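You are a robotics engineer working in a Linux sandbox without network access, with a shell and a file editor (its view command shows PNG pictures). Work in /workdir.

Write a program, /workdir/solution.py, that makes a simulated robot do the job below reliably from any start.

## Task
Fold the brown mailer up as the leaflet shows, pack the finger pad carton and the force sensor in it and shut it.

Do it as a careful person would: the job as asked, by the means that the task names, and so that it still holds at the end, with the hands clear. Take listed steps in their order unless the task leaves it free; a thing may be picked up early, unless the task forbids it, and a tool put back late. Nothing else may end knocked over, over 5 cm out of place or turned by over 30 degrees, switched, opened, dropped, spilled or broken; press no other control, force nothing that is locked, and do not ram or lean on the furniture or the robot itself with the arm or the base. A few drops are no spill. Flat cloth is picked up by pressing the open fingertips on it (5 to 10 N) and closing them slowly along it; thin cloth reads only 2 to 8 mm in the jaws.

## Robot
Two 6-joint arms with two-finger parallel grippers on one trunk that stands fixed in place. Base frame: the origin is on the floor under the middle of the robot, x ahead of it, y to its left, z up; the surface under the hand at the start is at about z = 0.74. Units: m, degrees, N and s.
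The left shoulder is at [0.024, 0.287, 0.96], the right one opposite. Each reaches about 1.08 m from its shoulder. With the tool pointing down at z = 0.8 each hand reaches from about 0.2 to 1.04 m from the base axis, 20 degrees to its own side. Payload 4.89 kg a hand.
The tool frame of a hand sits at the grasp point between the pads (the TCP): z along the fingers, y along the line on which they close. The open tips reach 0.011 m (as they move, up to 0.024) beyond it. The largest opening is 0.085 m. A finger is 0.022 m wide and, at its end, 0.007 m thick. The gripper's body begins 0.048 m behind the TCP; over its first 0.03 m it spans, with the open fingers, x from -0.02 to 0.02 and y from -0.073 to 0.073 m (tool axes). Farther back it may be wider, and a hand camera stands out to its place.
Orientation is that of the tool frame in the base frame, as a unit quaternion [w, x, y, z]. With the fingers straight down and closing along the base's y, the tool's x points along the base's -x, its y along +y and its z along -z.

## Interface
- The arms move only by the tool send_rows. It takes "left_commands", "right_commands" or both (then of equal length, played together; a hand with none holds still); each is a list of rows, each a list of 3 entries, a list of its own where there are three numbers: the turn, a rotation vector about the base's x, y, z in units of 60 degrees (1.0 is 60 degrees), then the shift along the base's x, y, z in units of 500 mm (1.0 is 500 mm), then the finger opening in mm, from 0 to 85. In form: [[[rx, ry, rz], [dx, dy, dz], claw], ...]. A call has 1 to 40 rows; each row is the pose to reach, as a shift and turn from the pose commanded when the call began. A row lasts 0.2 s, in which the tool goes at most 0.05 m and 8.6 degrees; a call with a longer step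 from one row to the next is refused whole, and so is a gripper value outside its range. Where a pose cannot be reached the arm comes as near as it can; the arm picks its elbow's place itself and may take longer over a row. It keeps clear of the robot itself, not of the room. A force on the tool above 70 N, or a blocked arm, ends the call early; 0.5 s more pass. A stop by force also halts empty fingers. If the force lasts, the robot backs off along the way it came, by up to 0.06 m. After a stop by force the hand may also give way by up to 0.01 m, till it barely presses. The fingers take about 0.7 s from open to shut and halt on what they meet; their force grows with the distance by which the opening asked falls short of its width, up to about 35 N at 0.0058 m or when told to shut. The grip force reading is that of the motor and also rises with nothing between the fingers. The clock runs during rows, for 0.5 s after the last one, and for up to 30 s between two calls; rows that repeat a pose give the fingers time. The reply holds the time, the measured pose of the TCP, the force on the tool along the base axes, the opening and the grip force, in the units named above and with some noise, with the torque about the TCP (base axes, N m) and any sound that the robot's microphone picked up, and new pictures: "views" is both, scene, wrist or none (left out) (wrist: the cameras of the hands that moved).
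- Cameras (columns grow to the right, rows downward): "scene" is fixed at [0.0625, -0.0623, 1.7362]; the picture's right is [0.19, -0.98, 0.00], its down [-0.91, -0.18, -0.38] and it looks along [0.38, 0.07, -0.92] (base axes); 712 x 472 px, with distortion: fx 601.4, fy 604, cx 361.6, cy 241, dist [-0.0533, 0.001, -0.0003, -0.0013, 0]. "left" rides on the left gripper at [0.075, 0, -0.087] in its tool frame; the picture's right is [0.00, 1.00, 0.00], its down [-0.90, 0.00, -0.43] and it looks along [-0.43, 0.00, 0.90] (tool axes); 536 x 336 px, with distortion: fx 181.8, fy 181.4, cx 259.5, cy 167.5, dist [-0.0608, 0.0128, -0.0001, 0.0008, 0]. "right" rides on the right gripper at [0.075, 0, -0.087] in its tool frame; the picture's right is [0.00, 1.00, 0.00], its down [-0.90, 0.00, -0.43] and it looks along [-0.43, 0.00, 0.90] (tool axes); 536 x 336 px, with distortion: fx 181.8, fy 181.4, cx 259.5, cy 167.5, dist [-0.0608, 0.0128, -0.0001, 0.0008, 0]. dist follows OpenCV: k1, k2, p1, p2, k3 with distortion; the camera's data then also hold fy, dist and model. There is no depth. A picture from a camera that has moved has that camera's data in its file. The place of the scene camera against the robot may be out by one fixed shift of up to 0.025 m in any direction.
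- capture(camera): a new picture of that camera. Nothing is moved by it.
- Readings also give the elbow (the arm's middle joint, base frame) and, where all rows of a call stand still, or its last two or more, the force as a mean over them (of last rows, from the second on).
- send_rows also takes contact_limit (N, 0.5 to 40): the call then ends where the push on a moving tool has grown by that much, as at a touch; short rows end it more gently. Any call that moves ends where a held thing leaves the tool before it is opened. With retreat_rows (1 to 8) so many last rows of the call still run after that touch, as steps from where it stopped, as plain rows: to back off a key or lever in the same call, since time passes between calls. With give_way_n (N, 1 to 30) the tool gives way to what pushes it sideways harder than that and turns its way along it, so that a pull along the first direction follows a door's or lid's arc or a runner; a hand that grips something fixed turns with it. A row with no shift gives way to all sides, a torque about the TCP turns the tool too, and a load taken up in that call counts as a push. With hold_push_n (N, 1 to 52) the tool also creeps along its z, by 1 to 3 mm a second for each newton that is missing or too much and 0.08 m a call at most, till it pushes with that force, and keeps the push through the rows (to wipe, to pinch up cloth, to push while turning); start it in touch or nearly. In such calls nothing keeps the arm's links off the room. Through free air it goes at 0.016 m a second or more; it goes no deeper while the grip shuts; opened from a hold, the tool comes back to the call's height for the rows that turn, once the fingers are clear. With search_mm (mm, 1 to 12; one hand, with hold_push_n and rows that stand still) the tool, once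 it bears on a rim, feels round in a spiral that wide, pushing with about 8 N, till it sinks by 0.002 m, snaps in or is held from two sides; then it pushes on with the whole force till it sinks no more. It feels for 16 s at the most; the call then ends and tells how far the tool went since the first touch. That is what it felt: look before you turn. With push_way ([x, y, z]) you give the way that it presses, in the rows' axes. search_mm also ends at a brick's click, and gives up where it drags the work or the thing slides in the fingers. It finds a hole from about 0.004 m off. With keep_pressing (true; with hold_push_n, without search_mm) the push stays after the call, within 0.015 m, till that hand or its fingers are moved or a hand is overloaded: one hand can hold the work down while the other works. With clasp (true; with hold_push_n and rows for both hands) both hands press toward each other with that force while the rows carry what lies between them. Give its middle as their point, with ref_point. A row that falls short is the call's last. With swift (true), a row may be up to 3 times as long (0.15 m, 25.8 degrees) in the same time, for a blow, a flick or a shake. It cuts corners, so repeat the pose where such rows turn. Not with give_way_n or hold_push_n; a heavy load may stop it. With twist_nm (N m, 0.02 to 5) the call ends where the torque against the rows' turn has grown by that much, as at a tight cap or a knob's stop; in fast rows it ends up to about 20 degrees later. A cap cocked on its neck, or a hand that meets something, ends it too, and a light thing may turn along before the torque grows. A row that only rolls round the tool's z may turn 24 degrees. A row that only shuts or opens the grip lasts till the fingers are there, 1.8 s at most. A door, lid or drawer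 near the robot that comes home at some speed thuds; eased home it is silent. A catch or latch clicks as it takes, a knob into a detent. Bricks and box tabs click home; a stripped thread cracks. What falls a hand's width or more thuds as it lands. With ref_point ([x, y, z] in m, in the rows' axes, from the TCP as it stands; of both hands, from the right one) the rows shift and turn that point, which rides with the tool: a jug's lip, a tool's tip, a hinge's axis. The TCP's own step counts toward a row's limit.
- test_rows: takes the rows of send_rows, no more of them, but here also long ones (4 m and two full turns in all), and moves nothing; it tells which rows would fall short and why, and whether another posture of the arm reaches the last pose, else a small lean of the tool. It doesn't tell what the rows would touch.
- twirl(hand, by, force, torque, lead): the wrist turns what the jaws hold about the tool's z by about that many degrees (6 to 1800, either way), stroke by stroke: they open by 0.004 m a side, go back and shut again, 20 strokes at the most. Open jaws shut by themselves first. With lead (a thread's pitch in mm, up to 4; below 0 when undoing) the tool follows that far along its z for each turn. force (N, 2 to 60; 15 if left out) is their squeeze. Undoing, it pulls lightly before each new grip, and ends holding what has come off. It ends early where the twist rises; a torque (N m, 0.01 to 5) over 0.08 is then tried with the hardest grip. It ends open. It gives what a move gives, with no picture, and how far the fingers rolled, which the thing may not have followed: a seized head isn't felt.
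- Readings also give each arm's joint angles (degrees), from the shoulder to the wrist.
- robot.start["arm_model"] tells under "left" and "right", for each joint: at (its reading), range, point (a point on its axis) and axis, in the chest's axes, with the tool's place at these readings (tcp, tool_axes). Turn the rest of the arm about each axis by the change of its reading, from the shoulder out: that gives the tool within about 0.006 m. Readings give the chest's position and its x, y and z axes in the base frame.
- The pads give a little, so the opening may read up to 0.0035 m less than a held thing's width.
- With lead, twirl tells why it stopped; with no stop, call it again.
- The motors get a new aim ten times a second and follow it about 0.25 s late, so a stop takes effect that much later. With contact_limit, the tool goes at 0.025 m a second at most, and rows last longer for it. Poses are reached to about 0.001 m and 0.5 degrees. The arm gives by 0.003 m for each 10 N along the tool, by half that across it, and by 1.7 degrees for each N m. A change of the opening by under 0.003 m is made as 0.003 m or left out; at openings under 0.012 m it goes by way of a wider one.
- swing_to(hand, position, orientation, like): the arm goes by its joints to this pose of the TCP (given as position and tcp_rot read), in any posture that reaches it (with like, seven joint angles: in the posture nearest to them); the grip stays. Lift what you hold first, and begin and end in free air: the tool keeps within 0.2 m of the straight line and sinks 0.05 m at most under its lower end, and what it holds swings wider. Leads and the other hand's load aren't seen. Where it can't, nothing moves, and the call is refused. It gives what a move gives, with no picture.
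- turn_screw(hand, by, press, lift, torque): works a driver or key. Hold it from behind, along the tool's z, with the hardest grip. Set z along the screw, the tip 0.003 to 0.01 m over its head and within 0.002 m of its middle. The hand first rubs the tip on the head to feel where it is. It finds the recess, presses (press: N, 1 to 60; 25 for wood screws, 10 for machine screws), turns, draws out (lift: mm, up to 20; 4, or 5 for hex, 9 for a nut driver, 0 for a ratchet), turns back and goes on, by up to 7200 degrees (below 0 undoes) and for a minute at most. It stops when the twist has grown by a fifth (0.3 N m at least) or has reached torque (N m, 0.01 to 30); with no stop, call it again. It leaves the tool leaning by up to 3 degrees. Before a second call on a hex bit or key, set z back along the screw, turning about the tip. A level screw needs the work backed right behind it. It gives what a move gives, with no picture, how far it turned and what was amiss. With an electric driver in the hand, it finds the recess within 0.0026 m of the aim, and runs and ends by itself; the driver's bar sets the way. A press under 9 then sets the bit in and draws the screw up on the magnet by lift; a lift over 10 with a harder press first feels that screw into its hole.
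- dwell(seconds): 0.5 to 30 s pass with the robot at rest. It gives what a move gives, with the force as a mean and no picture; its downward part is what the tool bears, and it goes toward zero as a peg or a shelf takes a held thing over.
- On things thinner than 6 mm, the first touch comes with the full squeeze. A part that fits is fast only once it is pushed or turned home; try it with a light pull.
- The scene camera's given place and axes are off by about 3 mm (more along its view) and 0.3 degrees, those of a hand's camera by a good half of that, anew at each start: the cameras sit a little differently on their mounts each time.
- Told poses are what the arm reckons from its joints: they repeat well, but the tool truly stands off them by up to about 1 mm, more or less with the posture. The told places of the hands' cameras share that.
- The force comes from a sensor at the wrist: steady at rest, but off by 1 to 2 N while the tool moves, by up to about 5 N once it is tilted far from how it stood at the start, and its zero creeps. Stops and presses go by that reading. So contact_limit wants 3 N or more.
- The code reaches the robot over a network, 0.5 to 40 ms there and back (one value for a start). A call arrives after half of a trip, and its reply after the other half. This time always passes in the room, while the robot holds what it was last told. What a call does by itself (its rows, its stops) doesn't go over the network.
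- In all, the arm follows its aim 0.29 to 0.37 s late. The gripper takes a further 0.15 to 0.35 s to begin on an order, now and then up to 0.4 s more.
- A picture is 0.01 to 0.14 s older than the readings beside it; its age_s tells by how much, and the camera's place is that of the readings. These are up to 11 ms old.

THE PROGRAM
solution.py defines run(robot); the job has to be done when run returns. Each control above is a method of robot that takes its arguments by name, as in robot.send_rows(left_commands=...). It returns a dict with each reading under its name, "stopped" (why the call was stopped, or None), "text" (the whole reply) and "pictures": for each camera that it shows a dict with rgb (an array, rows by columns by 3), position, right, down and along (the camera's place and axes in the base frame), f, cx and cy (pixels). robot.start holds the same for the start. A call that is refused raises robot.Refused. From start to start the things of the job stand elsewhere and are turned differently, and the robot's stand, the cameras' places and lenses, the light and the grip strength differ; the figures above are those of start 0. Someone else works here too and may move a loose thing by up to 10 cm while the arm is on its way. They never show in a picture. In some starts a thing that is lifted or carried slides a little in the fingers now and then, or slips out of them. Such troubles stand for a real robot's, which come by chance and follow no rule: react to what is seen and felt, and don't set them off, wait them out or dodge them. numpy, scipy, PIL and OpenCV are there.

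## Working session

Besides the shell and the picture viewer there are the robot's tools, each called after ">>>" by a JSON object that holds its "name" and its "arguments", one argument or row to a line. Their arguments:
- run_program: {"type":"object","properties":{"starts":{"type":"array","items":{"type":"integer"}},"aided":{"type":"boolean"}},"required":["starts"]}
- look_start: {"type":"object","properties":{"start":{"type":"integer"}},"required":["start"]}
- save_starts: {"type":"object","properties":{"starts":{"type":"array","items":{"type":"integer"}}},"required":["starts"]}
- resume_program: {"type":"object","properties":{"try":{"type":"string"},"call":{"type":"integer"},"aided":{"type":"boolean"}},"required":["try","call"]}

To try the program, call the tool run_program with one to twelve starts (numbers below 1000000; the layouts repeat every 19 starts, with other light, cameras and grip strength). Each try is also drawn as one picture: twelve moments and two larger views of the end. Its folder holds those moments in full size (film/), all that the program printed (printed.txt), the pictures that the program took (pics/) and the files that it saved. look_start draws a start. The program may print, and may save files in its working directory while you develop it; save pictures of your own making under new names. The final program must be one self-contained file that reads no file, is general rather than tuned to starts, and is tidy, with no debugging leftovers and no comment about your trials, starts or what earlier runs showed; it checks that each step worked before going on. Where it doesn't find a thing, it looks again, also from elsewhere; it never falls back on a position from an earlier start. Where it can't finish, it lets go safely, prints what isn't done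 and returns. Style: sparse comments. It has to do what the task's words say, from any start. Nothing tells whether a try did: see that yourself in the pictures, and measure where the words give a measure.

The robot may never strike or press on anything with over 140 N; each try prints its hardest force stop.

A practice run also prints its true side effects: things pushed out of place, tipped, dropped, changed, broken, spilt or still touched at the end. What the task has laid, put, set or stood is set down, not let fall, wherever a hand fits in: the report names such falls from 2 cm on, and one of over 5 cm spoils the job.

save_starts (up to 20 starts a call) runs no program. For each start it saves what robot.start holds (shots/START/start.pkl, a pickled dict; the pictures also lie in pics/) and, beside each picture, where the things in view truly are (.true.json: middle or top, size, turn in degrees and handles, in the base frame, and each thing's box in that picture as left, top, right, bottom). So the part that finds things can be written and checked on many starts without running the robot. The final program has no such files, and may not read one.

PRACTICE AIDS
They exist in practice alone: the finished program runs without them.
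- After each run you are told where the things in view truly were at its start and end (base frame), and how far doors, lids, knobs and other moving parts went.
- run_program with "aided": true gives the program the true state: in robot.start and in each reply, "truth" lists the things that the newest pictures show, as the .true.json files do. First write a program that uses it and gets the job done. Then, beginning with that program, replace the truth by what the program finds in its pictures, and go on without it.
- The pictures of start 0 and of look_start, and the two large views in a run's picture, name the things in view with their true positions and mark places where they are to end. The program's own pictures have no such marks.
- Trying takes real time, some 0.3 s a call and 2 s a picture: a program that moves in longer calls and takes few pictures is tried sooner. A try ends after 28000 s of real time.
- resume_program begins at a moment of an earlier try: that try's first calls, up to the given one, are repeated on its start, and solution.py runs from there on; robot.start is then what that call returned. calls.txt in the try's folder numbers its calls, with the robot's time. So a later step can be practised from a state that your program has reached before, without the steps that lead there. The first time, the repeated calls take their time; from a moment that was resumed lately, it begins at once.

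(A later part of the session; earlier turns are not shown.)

```bash
cd /workdir; cat dev/job3.py dev/job4.py dev/m.py
```

```text
SIDE = dict(left=-1, right=1); OTHER = dict(left='right', right='left')
def wall_tool(h, a, swing=0):
    "tool gripping the front wall folded by a, the wrist swung to the hand's own side"
    return rx(90 - a) @ ry(SIDE[h] * swing) @ tool(cam=(SIDE[h], 0))
def wall_point(a, r, x): return A([x, -46.4 - r * cosd(a), 1.5 + r * sind(a)])
class Job3(Job):
    ang = {}; moving = ''
    def wall(s, h, a, x, r, c, swing=0, shift=(0, 0, 0)):
        return s.at(wall_tool(h, a, swing), wall_point(a, r, x) + shift, c)
    def info(s, tag, *hs):
        print(tag, *[(h[0], s.tip(h).round(1).tolist(), s.fm(h).round(1).tolist(), round(s.last[h + '_opening'] * 1000, 1)) for h in hs])
    def pinch(s, h):
        g = SIDE[h]; R = tool(cam=(-g, 0))
        s.one(h, [s.at(R, (g * 245, 0, 60), 85), s.at(R, (g * 245, 0, 6), 85)])
        s.one(h, [s.at(R, (g * 245, 0, -3), 85)], step=.002, contact_limit=3)
        z = s.tip(h)[2] + 1.2
        s.one(h, [s.at(R, (g * 245, 0, z), 85), s.at(R, (g * 219, 0, z), 85), (None, None), (None, None, 78)], step=.006)
        s.info('pinch', h)
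        return s.F.inv(s.cmd[h][0]), s.F.R @ s.F.R.T @ R

def s_front(s, x0):
    s.look()
    s.go(left=[s.home('left', 85)], right=[s.home('right')])
    p0, R = s.pinch('left')
    s.F = Frame((x0, 0), -90)
    hold = lambda dz, c=None: (s.F.p(*(p0 + [0, 0, dz])), s.F.R @ R, c)
    s.one('left', [hold(2), hold(80)], step=.015, turn=3)
    W = lambda a, c, shift=(0, 0, 0), r=36: s.wall('right', a, 25, r, c, 0, shift)
    s.one('right', [W(45, 60, (60, -50, 110), 43), W(45, 60, (0, -50, 5), 43)])
    s.one('right', [W(45, 60, r=43)], step=.015)
    s.one('left', [hold(15)], step=.015)
    s.one('right', [W(45, c, r=43) for c in (50, 40, 30, 20, 10, 0)] + [(None, None)] * 2); s.info('forked', 'left', 'right')
    s.one('left', [hold(1), hold(1, 85)], step=.015); s.one('left', [s.up('left', 80), s.home('left')])
    s.one('right', [W(a, 0, r=43) for a in range(50, 116, 5)] + [W(a, 0, r=43) for a in range(110, 59, -10)] + [W(60, 30, r=43)] * 3)
    s.look(('scene', 'right'), 'rest')
    s.one('right', [W(55, 30), W(55, 30), W(55, 0)] + [W(a, 0) for a in range(60, 142, 5)])
    s.r.dwell(seconds=6)
    s.one('right', [W(a, 0) for a in np.linspace(135, 82, 8)] + [W(82, 30)] * 3)
    s.look(('scene', 'right'), 'rest')
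def back_point(a, r, x, gap=0): return A([x, 46.4 + r * cosd(a) + gap * sind(a), 1.5 + r * sind(a) - gap * cosd(a)])
def s_back(s):
    s.look(('scene', 'right'))
    W = lambda a, c, shift=(0, 0, 0), r=36: s.wall('right', a, 25, r, c, 0, shift)
    s.moving = 'fw tf'
    s.one('right', [W(82, 30), W(82, 0)] + [W(a, 0, (0, 0, (82 - a) * .7)) for a in range(77, 46, -5)])
    B = tool(62, (-1, 0), (1, 0))
    s.one('left', [s.at(B, (-200, 200, 120)), s.at(B, (-110, 226, 30)), s.at(B, (-90, 226, 15)), s.at(B, (-55, 226, 15))])
    s.one('right', [W(a, 0, (0, 0, (77 - a) * .7 + 1)) for a in range(52, 78, 5)] + [W(77, 30)] * 2 + [W(77, 30, r=90)])
    s.moving = 'tf l bw lbe rbe llw rlw'
    H = tool(12, (.5, -1), (0, -1))
    s.one('right', [s.at(H, (35, 0, 110), 0)])
    s.press('right', H, 35, 0, 0, n=20, over=100)
    def bar(a):
        R = tool(np.interp(a, [85, 130], [62, 30]), (-1, 0), (1, 0)); n = A([0, -sind(a), cosd(a)])
        return s.at(R, back_point(a, 180, -55, 1.5 + reach(R, n) + 30 * max(-R[:, 2] @ n, 0)))
    s.one('left', [bar(a) for a in np.linspace(14, 94, 21)])
    s.r.dwell(seconds=4)
    s.one('left', [bar(a) for a in np.linspace(88, 45, 8)])
    s.ang['bw'] = 52; s.moving = ''
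    s.one('right', [s.up('right', 130), s.at(tool(cam=(1, 0)), (190, 0, 130), 70)])
    s.press('right', tool(cam=(1, 0)), 190, 0, 70)
    s.moving = 'tf l bw lbe rbe llw rlw'
    s.one('left', [bar(a) for a in np.linspace(50, 145, 24)])
    s.r.dwell(seconds=6)
    s.look(('scene', 'left', 'right'), 'peak', False)
    s.one('left', [bar(a) for a in np.linspace(138, 72, 10)])
    s.ang['bw'] = 82; s.moving = ''
    s.one('left', [s.at(B, back_point(72, 180, -170, 16)), s.at(tool(45, (-1, 0), (1, 0)), (-220, 40, 200))])
    s.one('right', [s.up('right', 130), s.home('right')])
    s.look(('scene', 'left', 'right'), 'rest')
def s_hold(s, h, a=88):
    g = SIDE[h]; s.moving = ''
    W = lambda a, c, r=36: s.wall(h, a, g * 28, r, c, 22, (0, 0, 0))
    s.one(h, [W(82, 35, 120), W(82, 35)])
    s.moving = 'fw'
    s.one(h, [W(82, 0), W(a, 0)]); s.info('hold', h)
    s.ang['fw'] = a
def s_letgo(s, h):
    g = SIDE[h]; s.moving = 'fw'
    W = lambda a, c, r=36: s.wall(h, a, g * 28, r, c, 22, (0, 0, 0))
    s.one(h, [W(s.ang['fw'], 35), W(s.ang['fw'], 35, 120)]); s.moving = ''
    s.one(h, [s.home(h)])
def s_ears(s, h):
    g = SIDE[h]
    for e, n, tilt in ((-1, 'fe', 48), (1, 'be', 58)):
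        k = .22 if e < 0 else -.1; B = tool(tilt, (g, k), (-g, -k))
        name = h[0] + n; lean = 90 - s.ang['fw' if e < 0 else 'bw']
        def tip(a, z=22): return s.arc(B, (g * 89.7, e * (46.4 + 20 * sind(lean)), z), (g, 0, 0), (0, -e, 0), 30, a)
        s.moving = ''
        s.one(h, [s.at(B, (g * 170, 0, 100)), s.at(B, (g * 156, e * 40, 30)), s.at(B, (g * 150, e * 72, 26)), tip(-30)])
        s.moving = name
        s.one(h, [tip(a) for a in range(-15, 161, 8)])
        s.r.dwell(seconds=5)
        s.look((h,), 'peak', False)
        s.one(h, [tip(a) for a in range(150, 69, -16)])
        s.ang[name] = 94; s.moving = ''
        s.one(h, [s.at(B, (g * 150, e * 15, 35))])
        s.look((h,), 'rest', False)
    s.one(h, [s.at(B, (g * 200, 10, 100))])
def s_side(s, h):
    g = SIDE[h]; H = OTHER[h]; k = h[0]
    W = lambda a, dz: s.wall(H, a, -g * 28, 36, 0, 22, (0, 0, dz))
    T = lambda lean: tool(lean, (g, 0))
    s.moving = 'fw'
    s.one(h, [s.at(T(48), (g * 260, 0, 70)), s.at(T(48), (g * 250, 0, 9))])
    s.one(H, [W(74, 20), W(72, 52)], step=.015)
    s.look((H,), 'lifted', False)
    s.moving = f'fw {k}ow {k}wt {k}iw'
    s.one(h, [s.at(T(48), (g * 207, 0, 9))], step=.015)
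    s.one(H, [W(76, 12), W(88, 0)], step=.015)
    way = []
    for a in range(14, 91, 6):
        R = T(np.interp(a, [50, 90], [48, 35])); r = np.interp(a, [14, 60], [115, 105])
        way.append(s.arc(R, (g * 93.3, 0, 1.5), (g, 0, 0), Z_, r - 0, a))
    way[0:4] = [s.at(T(48), (g * x, 0, z)) for x, z in ((205, 20), (200, 32), (194, 44), (186, 57))]
    s.one(h, way); s.info('up', h); s.look((H,), 'up', False)
    way = []
    for a in range(0, 89, 8):
        R = T(np.interp(a, [0, 80], [35, 0]))
        way.append(s.arc(R, (g * np.interp(a, [0, 90], [93, 91]), 0, 64.5), Z_, (-g, 0, 0), 42, a))
    s.one(h, way); s.info('over', h); s.look((H,), 'over', False)
    x, z = 91 - 42, 69
    S = lambda inner, outer, z: s.at(T(0), (g * (inner + outer) / 2, 0, z), outer - inner)
    s.one(h, [S(x, x + c, z) for c in (15, 30, 45, 60)]); s.info('open', h); s.look((H,), 'open', False)
    s.one(h, [S(49, 109, 60), S(50, 108, 50), S(53, 106, 40), S(58, 103, 32), S(64, 100, 26)], step=.005); s.info('down', h); s.look((H,), 'down', False)
    for i, o in ((72, 97), (78, 96), (83, 95)):
        s.one(h, [S(i, o, 24)] * 3); s.info('shut', h); s.look((H,), '', False)
    s.one(h, [s.at(T(0), (g * 90, 0, 24), 0)] * 3); s.info('shut', h); print([l for l in s.last['text'].split('\n') if 'sound' in l or 'click' in l]); s.look((H,), '', False)
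    s.one(h, [s.at(T(0), (g * 90, 0, 24), 30)] * 2)
    s.ang.update({k + 'ow': 90, k + 'wt': 90, k + 'iw': 90}); s.moving = 'fw'
    s.look((H,), 'loose', False)
    R = T(10)
    s.one(h, [s.at(T(0), (g * 90, 0, 85), 30), s.at(R, (g * 88, 0, 85), 0), s.at(R, (g * 88, 0, 72), 0)])
    s.one(h, [(None, None)] * 12, hold_push_n=20, push_way=[0, 0, -1]); s.info('top', h)
    s.one(h, [s.up(h, 130)]); s.one(h, [s.up(h, 130), s.home(h)])
    s.look((H, 'scene'), 'done', False)

def s_pack(s, h, name):
    g = SIDE[h]; s.look(('scene',), frame=False); t = s.th[name]; c = s.F.inv(t['centre'])
    w = 70 if 'carton' in name else 45
    a = (t['yaw'] - s.F.yaw + 90) % 180 - 90 if w == 70 else 0
    R0 = tool(8, (0, -1)); R = rz(a) @ R0; o = min(85, w + 25)
    s.moving = ''
    s.one(h, [s.at(R, (c[0], c[1], 150), o), s.at(R, (c[0], c[1], 30), o)])
    p = s.at(R, (c[0], c[1], 5), w)
    s.one(h, [(p[0], p[1], o), (None, None), (None, None, w - 8), (None, None)]); s.info('grip', h); print(s.last[h + '_gripper_force'])
    x = g * (34 if w == 70 else 46); T = ry(-g * (14 if w == 70 else 20)) @ R0
    hold = lambda R, pt: s.at(R, pt, w)[:2]
    s.one(h, [hold(R, (c[0], c[1], 110)), hold(R, (g * 190, -10, 110)), hold(R0, (g * 190, -10, 110)), hold(T, (x, 0, 110)), hold(T, (x, 0, 28))]); s.info('in', h)
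    s.one(h, [hold(T, (x, 0, 5))], contact_limit=3); s.info('down', h)
    s.one(h, [(None, None, w + 7)] * 2); p = s.cmd[h][0]
    s.one(h, [(p - s.cmd[h][1][:, 2] * .1, None)]); s.look((h,), frame=False)
    print([(k, s.F.inv(t['centre']).round(1).tolist(), t['yaw'], t['tilt']) for k, t in s.th.items() if k in ('force sensor', 'finger pad carton')])
    s.one(h, [s.home(h)])
HZ = 64.4
def apex(f): return A([0, 46.4 - 89.8 * sind(f), HZ + 89.8 * cosd(f)])
def s_lidhold(s, h):
    g = SIDE[h]; R = tool(76, (g, 0), (-g, 0)); s.moving = ''
    s.one(h, [s.at(tool(45, (g, 0), (-g, 0)), (g * 200, 46.4, 150), 36), s.at(R, (g * 160, 46.4, 105), 36)])
    s.one(h, [s.at(R, (g * 100, 46.4, 87), 36), s.at(R, (g * 70, 46.4, 78), 36)], contact_limit=10)
    s.moving = 'l llw rlw bw'
    s.one(h, [s.at(R, (g * 70, 46.4, 78), 0)] * 3); s.info('lidhold', h); s.look((OTHER[h],), 'held', False)
def s_lidfree(s, h):
    g = SIDE[h]; R = tool(76, (g, 0), (-g, 0))
    s.one(h, [s.at(R, (g * 70, 46.4, 78), 36)] * 2 + [s.at(R, (g * 165, 46.4, 105), 36)]); s.moving = ''
def s_tuck(s, h, peak=100):
    g = SIDE[h]; R = tool(14, (g, -.6)); s.moving = ''
    tip = lambda a, r=38: s.arc(R, apex(0) + [-g * 35, 0, 0], Z_, -Y_, r, a)
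    s.one(h, [s.at(R, (g * 150, 40, 240)), s.at(R, (-g * 35, 78, 240)), tip(-25)])
    s.moving = 'tf'
    s.one(h, [tip(a) for a in np.linspace(-15, peak, 16)], contact_limit=20); s.info('tuck', h); s.look((OTHER[h], h), 'peak', False)
    s.one(h, [tip(a) for a in np.linspace(peak - 10, 35, 7)] + [s.at(R, (g * 150, 40, 230))]); s.ang['tf'] = 57; s.moving = ''
    s.look((OTHER[h], h), 'rest', False)
def s_wing(s, h, peak=160):
    g = SIDE[h]; R = tool(68, (g, 0), (-g, 0)); name = h[0] + 'lw'; s.moving = ''
    def pads(x, front, rear, z=106): return s.at(R, (g * x, (front + rear) / 2, z), rear - front)
    def tip(a):
        r = np.interp(a, [20, 70], [45, 36])
        x = 82 + r * cosd(a) + 1.5 * sind(a) + 4 * min(1, a / 90); y = 46.4 - r * sind(a) + 1.5 * cosd(a)
        front = y + 7 if a < 85 else y if a > 95 else y + 3.5
        return pads(x, front, max(front, 49) if a > 40 else front)
    s.one(h, [pads(175, 72, 72, 130), pads(127, 72, 72)])
    s.moving = name + ' l'
    s.one(h, [tip(a) for a in np.linspace(0, peak, 24)], contact_limit=20); s.r.dwell(seconds=5); s.info('wing', h); s.look((OTHER[h], h), 'peak', False)
    s.one(h, [tip(a) for a in np.linspace(peak - 10, 85, 7)] + [pads(140, 8, 52, 125)]); s.ang[name] = 96; s.moving = ''
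    s.look((OTHER[h], h), 'rest', False)
def s_pin(s, h):
    g = SIDE[h]; R = tool(12, (g, -.5), (g, 0)); s.moving = ''
    s.one(h, [s.at(tool(20, (g, 0)), (g * 190, -10, 140), 0), s.at(R, (g * 150, -8, 120), 0), s.at(R, (g * 100, -8, 90), 0), s.at(R, (g * 100, -8, 72), 0)]); s.moving = h[0] + 'wt ' + h[0] + 'ow'
    s.one(h, [(None, None)] * 14, hold_push_n=30, push_way=[0, 0, -1], keep_pressing=True); s.info('pin', h)
def s_close(s, h, c=46):
    g = SIDE[h]; R0 = tool(5, (g, 0), (g, 0)); s.moving = ''
    def wedge(f, shift=(0, 0, 0)):
        bend = np.interp(f, [0, 30, 55, 68, 80], [100, 108, 118, 118, 100]); t = np.tan(np.radians(180 - f - bend))
        D = (c - 1.5 / cosd(f) - 1.5 / abs(cosd(f + bend))) / (np.tan(np.radians(f)) + t) if f > 20 else c / (np.tan(np.radians(f)) + t)
        a = D * np.tan(np.radians(f)) + 1.5 / cosd(f)
        return s.at(R0, apex(f) + [0, a - c / 2, -D] + shift, c)
    s.one(h, [s.at(tool(20, (g, 0)), (g * 190, 15, 210), c), s.at(R0, (g * 150, 25, 215), c), wedge(0, (0, 10, 60))])
    s.moving = 'l tf llw rlw'
    s.one(h, [wedge(0, (0, 6, 0))], contact_limit=20); s.look((OTHER[h],), 'down', False)
    s.one(h, [wedge(f) for f in np.linspace(0, 48, 13)] + [(None, None)] * 2, contact_limit=20); s.info('wedge', h); s.look((OTHER[h], h), '48', False)
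    for f in (56, 64, 72):
        s.one(h, [wedge(a) for a in np.linspace(f - 8, f, 5)], contact_limit=20); s.info('wedge', h); s.look((OTHER[h], h), str(f), False)
    heel = lambda f, r: s.at(R0, (0, 46.4 - r * sind(f) - c / 2, HZ + r * cosd(f) + 1.5), c)
    s.one(h, [heel(f, r) for f, r in ((74, 52), (76, 62), (78, 70), (82, 74), (87, 76))], contact_limit=20); s.info('flat', h); s.look((OTHER[h], h), 'flat', False)
    for n in (6, 12):
        s.one(h, [(None, None)] * 12, hold_push_n=n, push_way=[0, 0, -1]); s.info('shut', h); s.look((OTHER[h], h), 'pressed', False)
    s.r.dwell(seconds=5)
    s.one(h, [s.up(h, 170)]); s.one(h, [s.up(h, 170)]); s.look((OTHER[h], h), 'free', False)
    s.r.dwell(seconds=10); s.look((OTHER[h], h), 'later', False)
def s_unpin(s, h):
    s.one(h, [s.up(h, 130)]); s.one(h, [s.up(h, 130), s.at(tool(20, (SIDE[h], 0)), (SIDE[h] * 200, 20, 150))])

def s_break(s, h):
    g = SIDE[h]; R = tool(25, (g, 0), (0, -1)); s.moving = ''
    tip = lambda f: s.arc(R, (-g * 10, 46.4, HZ), Z_, -Y_, 75, f)
    s.one(h, [s.at(tool(30, (g, 0)), (g * 150, 75, 170)), s.at(R, (-g * 10, 75, 170)), tip(-10)])
    s.moving = 'l tf llw rlw'
    for a in (0, 4, 8, 12, 16, 24):
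        s.one(h, [tip(a)] * 3, contact_limit=20); s.info('f%d' % a, h); s.look((h,), '', False)
    s.one(h, [tip(-10), s.at(R, (-g * 10, 75, 180)), s.at(R, (g * 150, 40, 190))]); s.look((h,), 'rest', False); s.moving = ''
def s_t1(s):
    s_tuck(s, 'right'); s_pin(s, 'right'); s_lidfree(s, 'left'); s.look(('left',)); s_wing(s, 'left')
    s_pin(s, 'left'); s_unpin(s, 'right'); s.look(('right',)); s_wing(s, 'right'); s.look(('right',)); s_close(s, 'right'); s_unpin(s, 'left'); s.look(('scene', 'left'))
def run(robot):
    s = Job3(robot); s.ang = dict(fw=88); s.F = Frame((.4142, -.0017), -90); s.claw['left'] = 0
    s_t1(s)
```

```bash
cd /workdir; cat dev/model.py dev/vis0.py dev/mock.py dev/sheet.py
```

```text
import numpy as np, cv2, pickle, sys, os
sys.path.insert(0, os.path.dirname(__file__))
from lib0 import *
from vis0 import project
from scipy.spatial import ConvexHull
ARM = pickle.load(open('/workdir/shots/0/start.pkl', 'rb'))['arm_model']
CH = A([0, 0, .96]); J = [0, 1, 3, 4, 5, 6]
def fk(h, q):
    m = ARM[h]; R = np.eye(3); t = np.zeros(3); pts = []; axs = []
    for k, j in enumerate(J):
        p = A(m['point'][j]) + CH; a = A(m['axis'][j])
        pts.append(R @ p + t); axs.append(R @ a)
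        Rj = rot(a, q[k] - m['at'][j])
        t = R @ (p - Rj @ p) + t; R = R @ Rj
    T = A(m['tool_axes']).T
    u, _, v = np.linalg.svd(T); T = u @ v
    return R @ (A(m['tcp']) + CH) + t, R @ T, A(pts), A(axs)
def q0(h): return A([ARM[h]['at'][j] for j in J])
def qlim(h): return A([ARM[h]['range'][j] for j in J])
def ik(h, p, R, q):
    q = A(q, float)
    for it in range(60):
        p1, R1, pts, axs = fk(h, q)
        e = np.r_[p - p1, Rot.from_matrix(R @ R1.T).as_rotvec() * .3]
        if np.linalg.norm(e) < 1e-5: break
        Jm = np.vstack([np.cross(axs, p1 - pts).T, axs.T * .3])
        dq = np.degrees(np.linalg.solve(Jm.T @ Jm + 1e-5 * np.eye(6), Jm.T @ e))
        q += dq * min(1, 12 / np.abs(dq).max())
    return q, np.linalg.norm(e)
def box(x, y, z): return A([[a, b, c] for a in x for b in y for c in z], float)
def prism(yz, w): return A([[s * w, y, z] for y, z in yz for s in (-1, 1)], float)
def link(a, b, r, w):
    return prism([(p[0] + r * np.cos(t), p[1] + r * np.sin(t)) for p in (a, b) for t in np.arange(8) * np.pi / 4], w)
def cyl(r, z0, z1): return A([[r * np.cos(t), r * np.sin(t), z] for t in np.arange(12) * np.pi / 6 for z in (z0, z1)])
def gripper(c):
    "convex parts, tool frame, mm"
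    h = c / 2; t = tiplen(c); out = {}
    for s, n in ((1, '+'), (-1, '-')):
        M = A([1, s, 1])
        out['pad' + n] = prism([(h, t), (h + 7, t), (h + 10, t - 10), (h + 13, t - 37.5), (h, t - 37.5)], 11) * M
        out['fol' + n] = link((h + 8, t - 42), (h + 25, t - 51), 6, 13.5) * M
        out['out' + n] = link((h + 25, t - 51), (h + 19.6, t - 98), 6.5, 13.5) * M
        out['inn' + n] = np.vstack([link((h + 7.8, t - 44.6), (12.7, -76.6), 6, 14), link((12.7, -76.6), (12.7, -76.6), 6, 19.5)]) * M
        out['kn' + n] = link((h + 19.6, t - 98), (30.6, -83), 7, 10) * M
    out['palm'] = prism([(-20, -48.5), (20, -48.5), (40, -78), (-40, -78)], 20)
    out['base'] = np.vstack([cyl(37.5, -85, -142), cyl(28, -68, -69)])
    out['cam'] = (box((-21, 21), (-21, 21), (-23, 0)) @ ry(-25.5).T) + [75, 0, -87]
    out['arm'] = box((30, 75), (-8, 8), (-125, -105))
    out['w3'] = cyl(40, -142, -200)
    return out
def caps(h, q):
    p, R, P, X = fk(h, q)
    sh = P[1] ; el = P[2]; a = X[1] * (1 if (P[1] - P[0]) @ X[1] > 0 else -1)
    w1, w2 = P[3], P[4]; w3 = p - R[:, 2] * .242
    u = (w3 - w2) / np.linalg.norm(w3 - w2)
    return [(P[0] - [0, 0, .16], P[0], .065), (P[0], sh, .065), (sh, el + a * .13, .058), (el + a * .15, el - a * .03, .058), (el, w1, .045),
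            (w1 - a * .04, w2, .045), (w2 - u * .055, w3, .045), (w3 - R[:, 2] * .055, p - R[:, 2] * .145, .045)]
HALF = dict(
    ear=[(89.7, 49), (130, 49), (134, 53), (134, 92), (106, 107), (89.7, 107)],
    wing=[(82, 111), (95, 113), (110, 122), (125, 137), (136.5, 150), (136.5, 173), (82, 192)])
def panels(a):
    "name -> (polygon xy, R, t) mid-plane in mailer frame, mm"
    out = {}
    def add(n, poly, parent, pivot, axis):
        R0, t0 = out[parent][1:] if parent else (np.eye(3), A([0, 0, 1.5]))
        Rj = rot(axis, a.get(n, 0)); pv = A([*pivot, 0.])
        out[n] = (A(poly, float), R0 @ Rj, t0 + R0 @ (pv - Rj @ pv))
    rect = lambda x0, x1, y0, y1: [(x0, y0), (x1, y0), (x1, y1), (x0, y1)]
    add('base', rect(-93.3, 93.3, -46.4, 46.4), None, (0, 0), (1, 0, 0))
    add('fw', rect(-90, 90, -109.6, -46.4), 'base', (0, -46.4), (-1, 0, 0))
    add('bw', rect(-90, 90, 46.4, 109.3), 'base', (0, 46.4), (1, 0, 0))
    add('l', rect(-82.5, 82.5, 109.3, 199.1), 'bw', (0, 109.3), (1, 0, 0))
    add('tf', [(-78, 199.1), (78, 199.1), (78, 236), (72, 250), (58, 255.5), (-58, 255.5), (-72, 250), (-78, 236)], 'l', (0, 199.1), (1, 0, 0))
    for s, n in ((1, 'r'), (-1, 'l')):
        ax = (0, -s, 0)
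        add(n + 'fe', A(HALF['ear']) * [s, -1], 'fw', (s * 89.7, 0), ax)
        add(n + 'be', A(HALF['ear']) * [s, 1], 'bw', (s * 89.7, 0), ax)
        add(n + 'lw', A(HALF['wing']) * [s, 1], 'l', (s * 82, 0), ax)
        add(n + 'ow', A(rect(93.3, 156.3, -48, 48)) * [s, 1], 'base', (s * 93.3, 0), ax)
        add(n + 'wt', A(rect(156.3, 163.1, -44, 44)) * [s, 1], n + 'ow', (s * 156.3, 0), ax)
        add(n + 'iw', A([(163.1, -44), (225, -41), (225, 41), (163.1, 44)]) * [s, 1], n + 'wt', (s * 163.1, 0), ax)
    return out
def slab(pn): 
    poly, R, t = pn
    return A([[x, y, z] for x, y in poly for z in (-1.5, 1.5)]) @ R.T + t
def cdist(P, Q):
    "signed distance of convex sets (approx outside)"
    D = (P[:, None] - Q[None]).reshape(-1, 3)
    return ConvexHull(D, qhull_options='QJ').equations[:, 3].max()
def segd(a, b, c, d):
    t = np.linspace(0, 1, 14)[:, None]
    return np.linalg.norm((a + (b - a) * t)[:, None] - (c + (d - c) * t)[None], axis=2).min()
def gworld(F, pose):
    p, R, c = pose
    return {n: (v @ R.T + (p - F.c) * 1000) @ F.R for n, v in gripper(c).items()}
def near(G, S, lim):
    out = {}
    for n, v in G.items():
        for m, w in S.items():
            gap = np.maximum(v.min(0) - w.max(0), w.min(0) - v.max(0)).max()
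            if gap > lim: continue
            d = cdist(v, w)
            if d < lim and (m not in out or d < out[m][1]): out[m] = (n, round(d))
    return out
def solids(F, ang, edge=None):
    S = {n: slab(p) for n, p in panels(ang).items()}
    S['table'] = box((-600, 600), (-145, 600), (-30, 0))
    S['leaflet'] = A([[x, y, z] for x in (-400, 400) for y, z in ((285, 0), (478, 265), (500, 0))], float)
    return S
QS = {}
def check(F, poses, ang, lim=4, tag='', pr=True):
    S = solids(F, ang); res = []; C = {}; G = {}
    for h, pose in poses.items():
        q, e = ik(h, pose[0], pose[1], QS.get(h, q0(h))); QS[h] = q
        L = qlim(h); mg = np.minimum(q - L[:, 0], L[:, 1] - q)
        G[h] = gworld(F, pose); C[h] = caps(h, q)
        low = min(min(a[2], b[2]) - r for a, b, r in C[h][4:]) - .74
        lf = min(min((F.inv(x) - [0, 285, 0]) @ A([0, -.81, .59]) for x in (a, b)) - r * 1000 for a, b, r in C[h][3:])
        body = min(min(np.hypot(max(x[0] - .14, 0), max(x[2] - .80, 0)) for x in (a, b)) - r for a, b, r in C[h][4:])
        own = min(segd(a, b, c, d) - r - s for a, b, r in C[h][5:] for c, d, s in C[h][:3])
        res.append(f"{h[0]}: q={q.round().astype(int).tolist()}" + (' IKFAIL' if e > 1e-3 else '') + (f' LIM{mg.min():.0f}' if mg.min() < 8 else '') + (f' low{low*1000:.0f}' if low < .03 else '') + (f' leaf{lf:.0f}' if lf < 30 else '') + (f' body{body*1000:.0f}' if body < .05 else '') + (f' own{own*1000:.0f}' if own < .04 else '') + ' ' + ' '.join(f'{m}:{n}{d:+d}' for m, (n, d) in near(G[h], S, lim).items()))
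    if len(poses) == 2:
        d = min(segd(a, b, c, d) - r - s for a, b, r in C['left'] for c, d, s in C['right'])
        g = near(G['left'], G['right'], 40)
        res.append(f"arms {d*1000:.0f} " + (str(min(((v[1], v[0], k) for k, v in g.items()))) if g else ''))
    if pr: print(tag, ' | '.join(res))
    return G, C
def render(F, poses, ang, view=(-60, 25), scale=1.1, centre=(0, 20, 70), size=(520, 420)):
    az, el = np.radians(view)
    d = A([np.cos(az) * np.cos(el), np.sin(az) * np.cos(el), np.sin(el)]); r = np.cross([0, 0, 1], d); r /= np.linalg.norm(r); u = np.cross(d, r)
    items = [(slab(p), (110, 160, 205)) for p in panels(ang).values()]
    for h, pose in poses.items():
        items += [(v, (170, 110, 90) if h == 'left' else (100, 150, 100)) for v in gworld(F, pose).values()]
    im = np.full((size[1], size[0], 3), 255, np.uint8); zb = np.full((size[1], size[0]), -1e9)
    Y, X = np.mgrid[:size[1], :size[0]]
    for v, col in items:
        w = v - centre; S = np.c_[w @ r * scale + size[0] / 2, -w @ u * scale + size[1] / 2, w @ d * scale]
        H = ConvexHull(S, qhull_options='QJ')
        for sx, eq in zip(H.simplices, H.equations):
            if eq[2] < 1e-3: continue
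            m = np.zeros(zb.shape, np.uint8); cv2.fillConvexPoly(m, (S[sx, :2] * 16).astype(np.int32), 1, shift=4)
            ys, xs = np.nonzero(m)
            z = np.clip(-(eq[0] * xs + eq[1] * ys + eq[3]) / eq[2], S[sx, 2].min(), S[sx, 2].max()); k = z > zb[ys, xs]
            zb[ys[k], xs[k]] = z[k]; im[ys[k], xs[k]] = A(col) * (.75 + .4 * eq[:3] @ A([.35, -.7, .6]))
    return im
import numpy as np, cv2
def project(cam, P):
    P=np.asarray(P,float); d=P-cam['position']
    z=d@cam['along']; x=d@cam['right']/z; y=d@cam['down']/z
    k1,k2,p1,p2,k3=cam['dist']; r2=x*x+y*y; g=1+k1*r2+k2*r2*r2+k3*r2**3
    xd=x*g+2*p1*x*y+p2*(r2+2*x*x); yd=y*g+p1*(r2+2*y*y)+2*p2*x*y
    return np.stack([cam['f']*xd+cam['cx'],cam['fy']*yd+cam['cy']],-1)
def ortho(cam,c,yaw,z,xr,yr,res):
    X,Y=np.meshgrid(np.arange(xr[0],xr[1],res),np.arange(yr[1],yr[0],-res))
    a=np.radians(yaw)
    P=np.stack([c[0]+X*np.cos(a)-Y*np.sin(a),c[1]+X*np.sin(a)+Y*np.cos(a),X*0+z],-1)
    uv=project(cam,P).astype(np.float32)
    return cv2.remap(cam['rgb'],uv[...,0],uv[...,1],cv2.INTER_CUBIC)
"offline dry run: checks every row for clearance against the expected panel angles (s.ang)"
import sys; sys.path.insert(0, '/workdir/dev')
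import model as M, inspect
from model import *
class Mock:
    class Refused(Exception): pass
    def __init__(m, lim=6):
        m.lim = lim; m.q = {h: q0(h) for h in ('left', 'right')}; m.P = {}; m.quiet = False
        for h in m.q:
            p, R, _, _ = fk(h, m.q[h]); m.P[h] = (p, R, 85.)
        m.start = m.reply()
    def reply(m, stopped=None):
        r = dict(stopped=stopped, text='', pictures={}, t=0)
        for h, (p, R, c) in m.P.items():
            r.update({h + '_position': p, h + '_tcp_rot': R2quat(R), h + '_opening': c / 1000, h + '_contact_force': [0, 0, 0], h + '_wrist_torque': [0, 0, 0], h + '_gripper_force': 0})
        return r
    def dwell(m, seconds): return m.reply()
    def send_rows(m, left_commands=None, right_commands=None, views=None, **kw):
        rows = {h: v for h, v in (('left', left_commands), ('right', right_commands)) if v}
        P0 = dict(m.P); worst = {}; stop = None; F = m.job.F; S = solids(F, m.job.ang)
        for k in getattr(m.job, 'moving', '').split(): S.pop(k, None)
        def note(k, v, lim, w=''):
            if v < lim and (k not in worst or v < worst[k][0]): worst[k] = (round(v), w)
        n = len(next(iter(rows.values())))
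        for i in range(n):
            for h, v in rows.items():
                t, d, c = v[i]; pose = (P0[h][0] + A(d) * .5, Rot.from_rotvec(np.radians(A(t) * 60)).as_matrix() @ P0[h][1], c)
                if 'hold_push_n' in kw or 'contact_limit' in kw:
                    low = min(x[:, 2].min() for x in gworld(F, pose).values())
                    if 'hold_push_n' in kw and low < 12: pose = (pose[0] - [0, 0, (low - 3) / 1000], *pose[1:])
                    elif low < 0 and kw.get('contact_limit', 99) < 6: pose = (pose[0] - [0, 0, low / 1000], *pose[1:]); stop = 'the force on the tool changed'
                m.P[h] = pose
            if m.quiet or (i % 2 and i < n - 1):
                for h in rows: m.q[h], e = ik(h, *m.P[h][:2], m.q[h])
                continue
            G = {h: gworld(F, m.P[h]) for h in m.P}
            for h in rows:
                m.q[h], e = ik(h, *m.P[h][:2], m.q[h]); q = m.q[h]; L = qlim(h); C = caps(h, q); a = h[0].upper() + ' '
                note(a + 'IK', -e * 1000, -1); mg = np.minimum(q - L[:, 0], L[:, 1] - q); note(a + 'limit', mg.min(), 10, 'j%d' % (mg.argmin() + 1))
                note(a + 'sing', abs(np.sin(np.radians(q[4]))) * 57, 15)
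                note(a + 'low', (min(min(x[2], y[2]) - r for x, y, r in C[4:]) - .74) * 1000, 30)
                note(a + 'leaf', min(min((F.inv(x) - [0, 270, 0]) @ A([0, -.81, .59]) for x in (u, w)) - r * 1000 for u, w, r in C[3:]), 25)
                note(a + 'body', min(min(np.hypot(max(x[0] - .14, 0), max(x[2] - .80, 0)) for x in (u, w)) - r for u, w, r in C[4:]) * 1000, 60)
                note(a + 'own', min(segd(u, w, c, d) - r - s for u, w, r in C[5:] for c, d, s in C[:3]) * 1000, 30)
                for k, (part, d) in near(G[h], S, m.lim).items(): note(a + k, d, m.lim, f'{part}@{i}')
            C = {h: caps(h, m.q[h]) for h in m.P}
            note('arms', min(segd(a, b, c, d) - r - s for a, b, r in C['left'] for c, d, s in C['right']) * 1000, 35, f'@{i}')
            for k, (part, d) in near(G['left'], G['right'], 25).items(): note('hands', d, 25, f'{part}/{k}@{i}')
            if stop: break
        if worst:
            fr = [f for f in inspect.stack() if f.function.startswith('s_')]
            print(f'{fr[0].function}:{fr[0].lineno - fr[0].frame.f_code.co_firstlineno}' if fr else '', f'n={n}', '; '.join(f'{k} {v}{" " + w if w else ""}' for k, (v, w) in worst.items()))
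        return m.reply(stop)
def load(*files, x0=.42, ang={}):
    g = {}
    for f in ('lib0', 'job1') + files: exec(compile(open(f'/workdir/dev/{f}.py').read(), f, 'exec'), g)
    m = Mock(); s = g['Job3'](m); m.job = s; s.F = Frame((x0, 0), -90); s.ang = dict(ang)
    s.look = lambda *a, **k: None; s.info = lambda *a: None
    m.quiet = True; s.go(left=[s.home('left')], right=[s.home('right')]); m.quiet = False
    return g, s
import sys, cv2, numpy as np
out=sys.argv[1]; cols=int(sys.argv[2]); fs=sys.argv[3:]
ims=[cv2.imread(f) for f in fs]; W=min(1600//cols, max(i.shape[1] for i in ims)); ims=[cv2.resize(i,(W,int(i.shape[0]*W/i.shape[1])),interpolation=cv2.INTER_AREA) for i in ims]
H=max(i.shape[0] for i in ims); rows=-(-len(ims)//cols); S=np.zeros((rows*H,cols*W,3),np.uint8)
for k,(i,f) in enumerate(zip(ims,fs)):
    i=np.clip(255*(i/255.)**.75,0,255).astype(np.uint8); cv2.putText(i,f.split('/')[-1][:-4],(4,14),0,.45,(0,255,255),1); S[k//cols*H:k//cols*H+i.shape[0],k%cols*W:(k%cols+1)*W]=i
cv2.imwrite(out,S)
```

```bash
cd /workdir; python3 dev/sheet.py v/a.png 3 shots/{0,1,2,3,4,5,6,7,8}/pics/000_scene.png; python3 dev/sheet.py v/b.png 3 shots/{9,10,11,12,13,14,15,16,17,18}/pics/000_scene.png; ls shots/0/pics; cat shots/0/pics/000_scene.true.json | head -c 3000; cat shots/0/pics/000_scene.json
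```

```text
000_left.json
000_left.png
000_left.true.json
000_right.json
000_right.png
000_right.true.json
000_scene.json
000_scene.png
000_scene.true.json
{"time_s": 0.0, "things": [{"name": "brown mailer", "centre": [0.385, -0.017, 0.741], "size": [0.186, 0.093, 0.003], "yaw": -104.0, "tilt": 0, "foot_top_z": [0.74, 0.743], "box": [307, 235, 428, 326]}, {"name": "finger pad carton", "centre": [0.449, -0.263, 0.749], "size": [0.07, 0.045, 0.018], "yaw": -13.0, "tilt": 0, "foot_top_z": [0.74, 0.758], "box": [494, 246, 533, 293]}, {"name": "brown mailer inside", "top": [0.389, -0.018, 0.743], "size": [0.142, 0.066], "yaw": -104.0}, {"name": "force sensor", "centre": [0.269, 0.245, 0.749], "size": [0.045, 0.045, 0.018], "yaw": 85.0, "tilt": 0, "foot_top_z": [0.74, 0.758], "box": [188, 299, 217, 327]}, {"name": "brown mailer left back ear", "centre": [0.485, 0.072, 0.741], "handles": [[0.485, 0.087, 0.741]], "moves": "turns", "axis": [0.97, -0.24, 0.0], "pivot": [0.482, 0.052, 0.741], "now": 0.0, "shut_open": [90.0, 0.0], "box": [313, 205, 347, 235]}, {"name": "brown mailer left lid wing", "centre": [0.559, 0.049, 0.741], "handles": [[0.572, 0.07, 0.741]], "moves": "turns", "axis": [0.97, -0.24, 0.0], "pivot": [0.553, 0.027, 0.741], "now": 0.0, "shut_open": [90.0, 0.0], "box": [335, 170, 370, 207]}, {"name": "brown mailer left inner wall", "centre": [0.43, 0.172, 0.741], "handles": [[0.436, 0.194, 0.741]], "moves": "turns", "axis": [0.97, -0.24, 0.0], "pivot": [0.423, 0.142, 0.741], "now": -0.0, "shut_open": [90.0, 0.0], "box": [243, 211, 296, 264]}, {"name": "brown mailer left wall top", "centre": [0.422, 0.139, 0.741], "moves": "turns", "axis": [0.97, -0.24, 0.0], "pivot": [0.422, 0.135, 0.741], "now": -0.0, "shut_open": [90.0, 0.0], "box": [273, 223, 298, 265]}, {"name":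 "brown mailer left outer wall", "centre": [0.414, 0.105, 0.741], "moves": "turns", "axis": [0.97, -0.24, 0.0], "pivot": [0.407, 0.074, 0.741], "now": -0.0, "shut_open": [90.0, 0.0], "box": [275, 221, 331, 281]}, {"name": "brown mailer right lid wing", "centre": [0.509, -0.155, 0.741], "handles": [[0.512, -0.179, 0.741]], "moves": "turns", "axis": [-0.97, 0.24, 0.0], "pivot": [0.514, -0.132, 0.741], "now": 0.0, "shut_open": [90.0, 0.0], "box": [436, 207, 476, 245]}, {"name": "leaflet", "centre": [0.805, 0.055, 0.873], "size": [0.42, 0.193, 0.265], "yaw": -94.0, "tilt": 0, "foot_top_z": [0.74, 1.005], "box": [257, -5, 505, 141]}, {"name": "brown mailer tuck flap", "centre": [0.606, -0.07, 0.741], "handles": [[0.625, -0.075, 0.741]], "moves": "turns", "axis": [-0.24, -0.97, 0.0], "pivot": [0.578, -0.064, 0.741], "now": -0.0, "shut_open": [90.0, 0.0], "box": [374, 150, 459, 202]}, {"name": "brown mailer back wall", "centre": [0.461, -0.035, 0.741], "moves": "turns", "axis": [-0.24, -0.97, 0.0], "pivot": [0.43, -0.028, 0.741], "now": -0.0, "shut_open": [90.0, 0.0], "box": [332, 207, 440, 276]}, {"name": "brown mailer lid", "centre": [0.535, -0.053, 0.741], "moves": "turns", "axis": [-0.24, -0.97, 0.0], "pivot": [0.491, -0.042, 0.741], "now": -0.0, "shut_open": [90.0, 0.0], "box": [352, 170, 454, 244]}, {"name": "brown mailer left front e{"position": [0.0625, -0.0623, 1.7362], "right": [0.191, -0.9816, 0.0], "down": [-0.9063, -0.1764, -0.3841], "along": [0.377, 0.0734, -0.9233], "f": 601.4, "cx": 361.6, "cy": 241.0, "fy": 604.0, "dist": [-0.0533, 0.001, -0.0003, -0.0013, 0], "model": "radial", "age_s": 0.057}
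```

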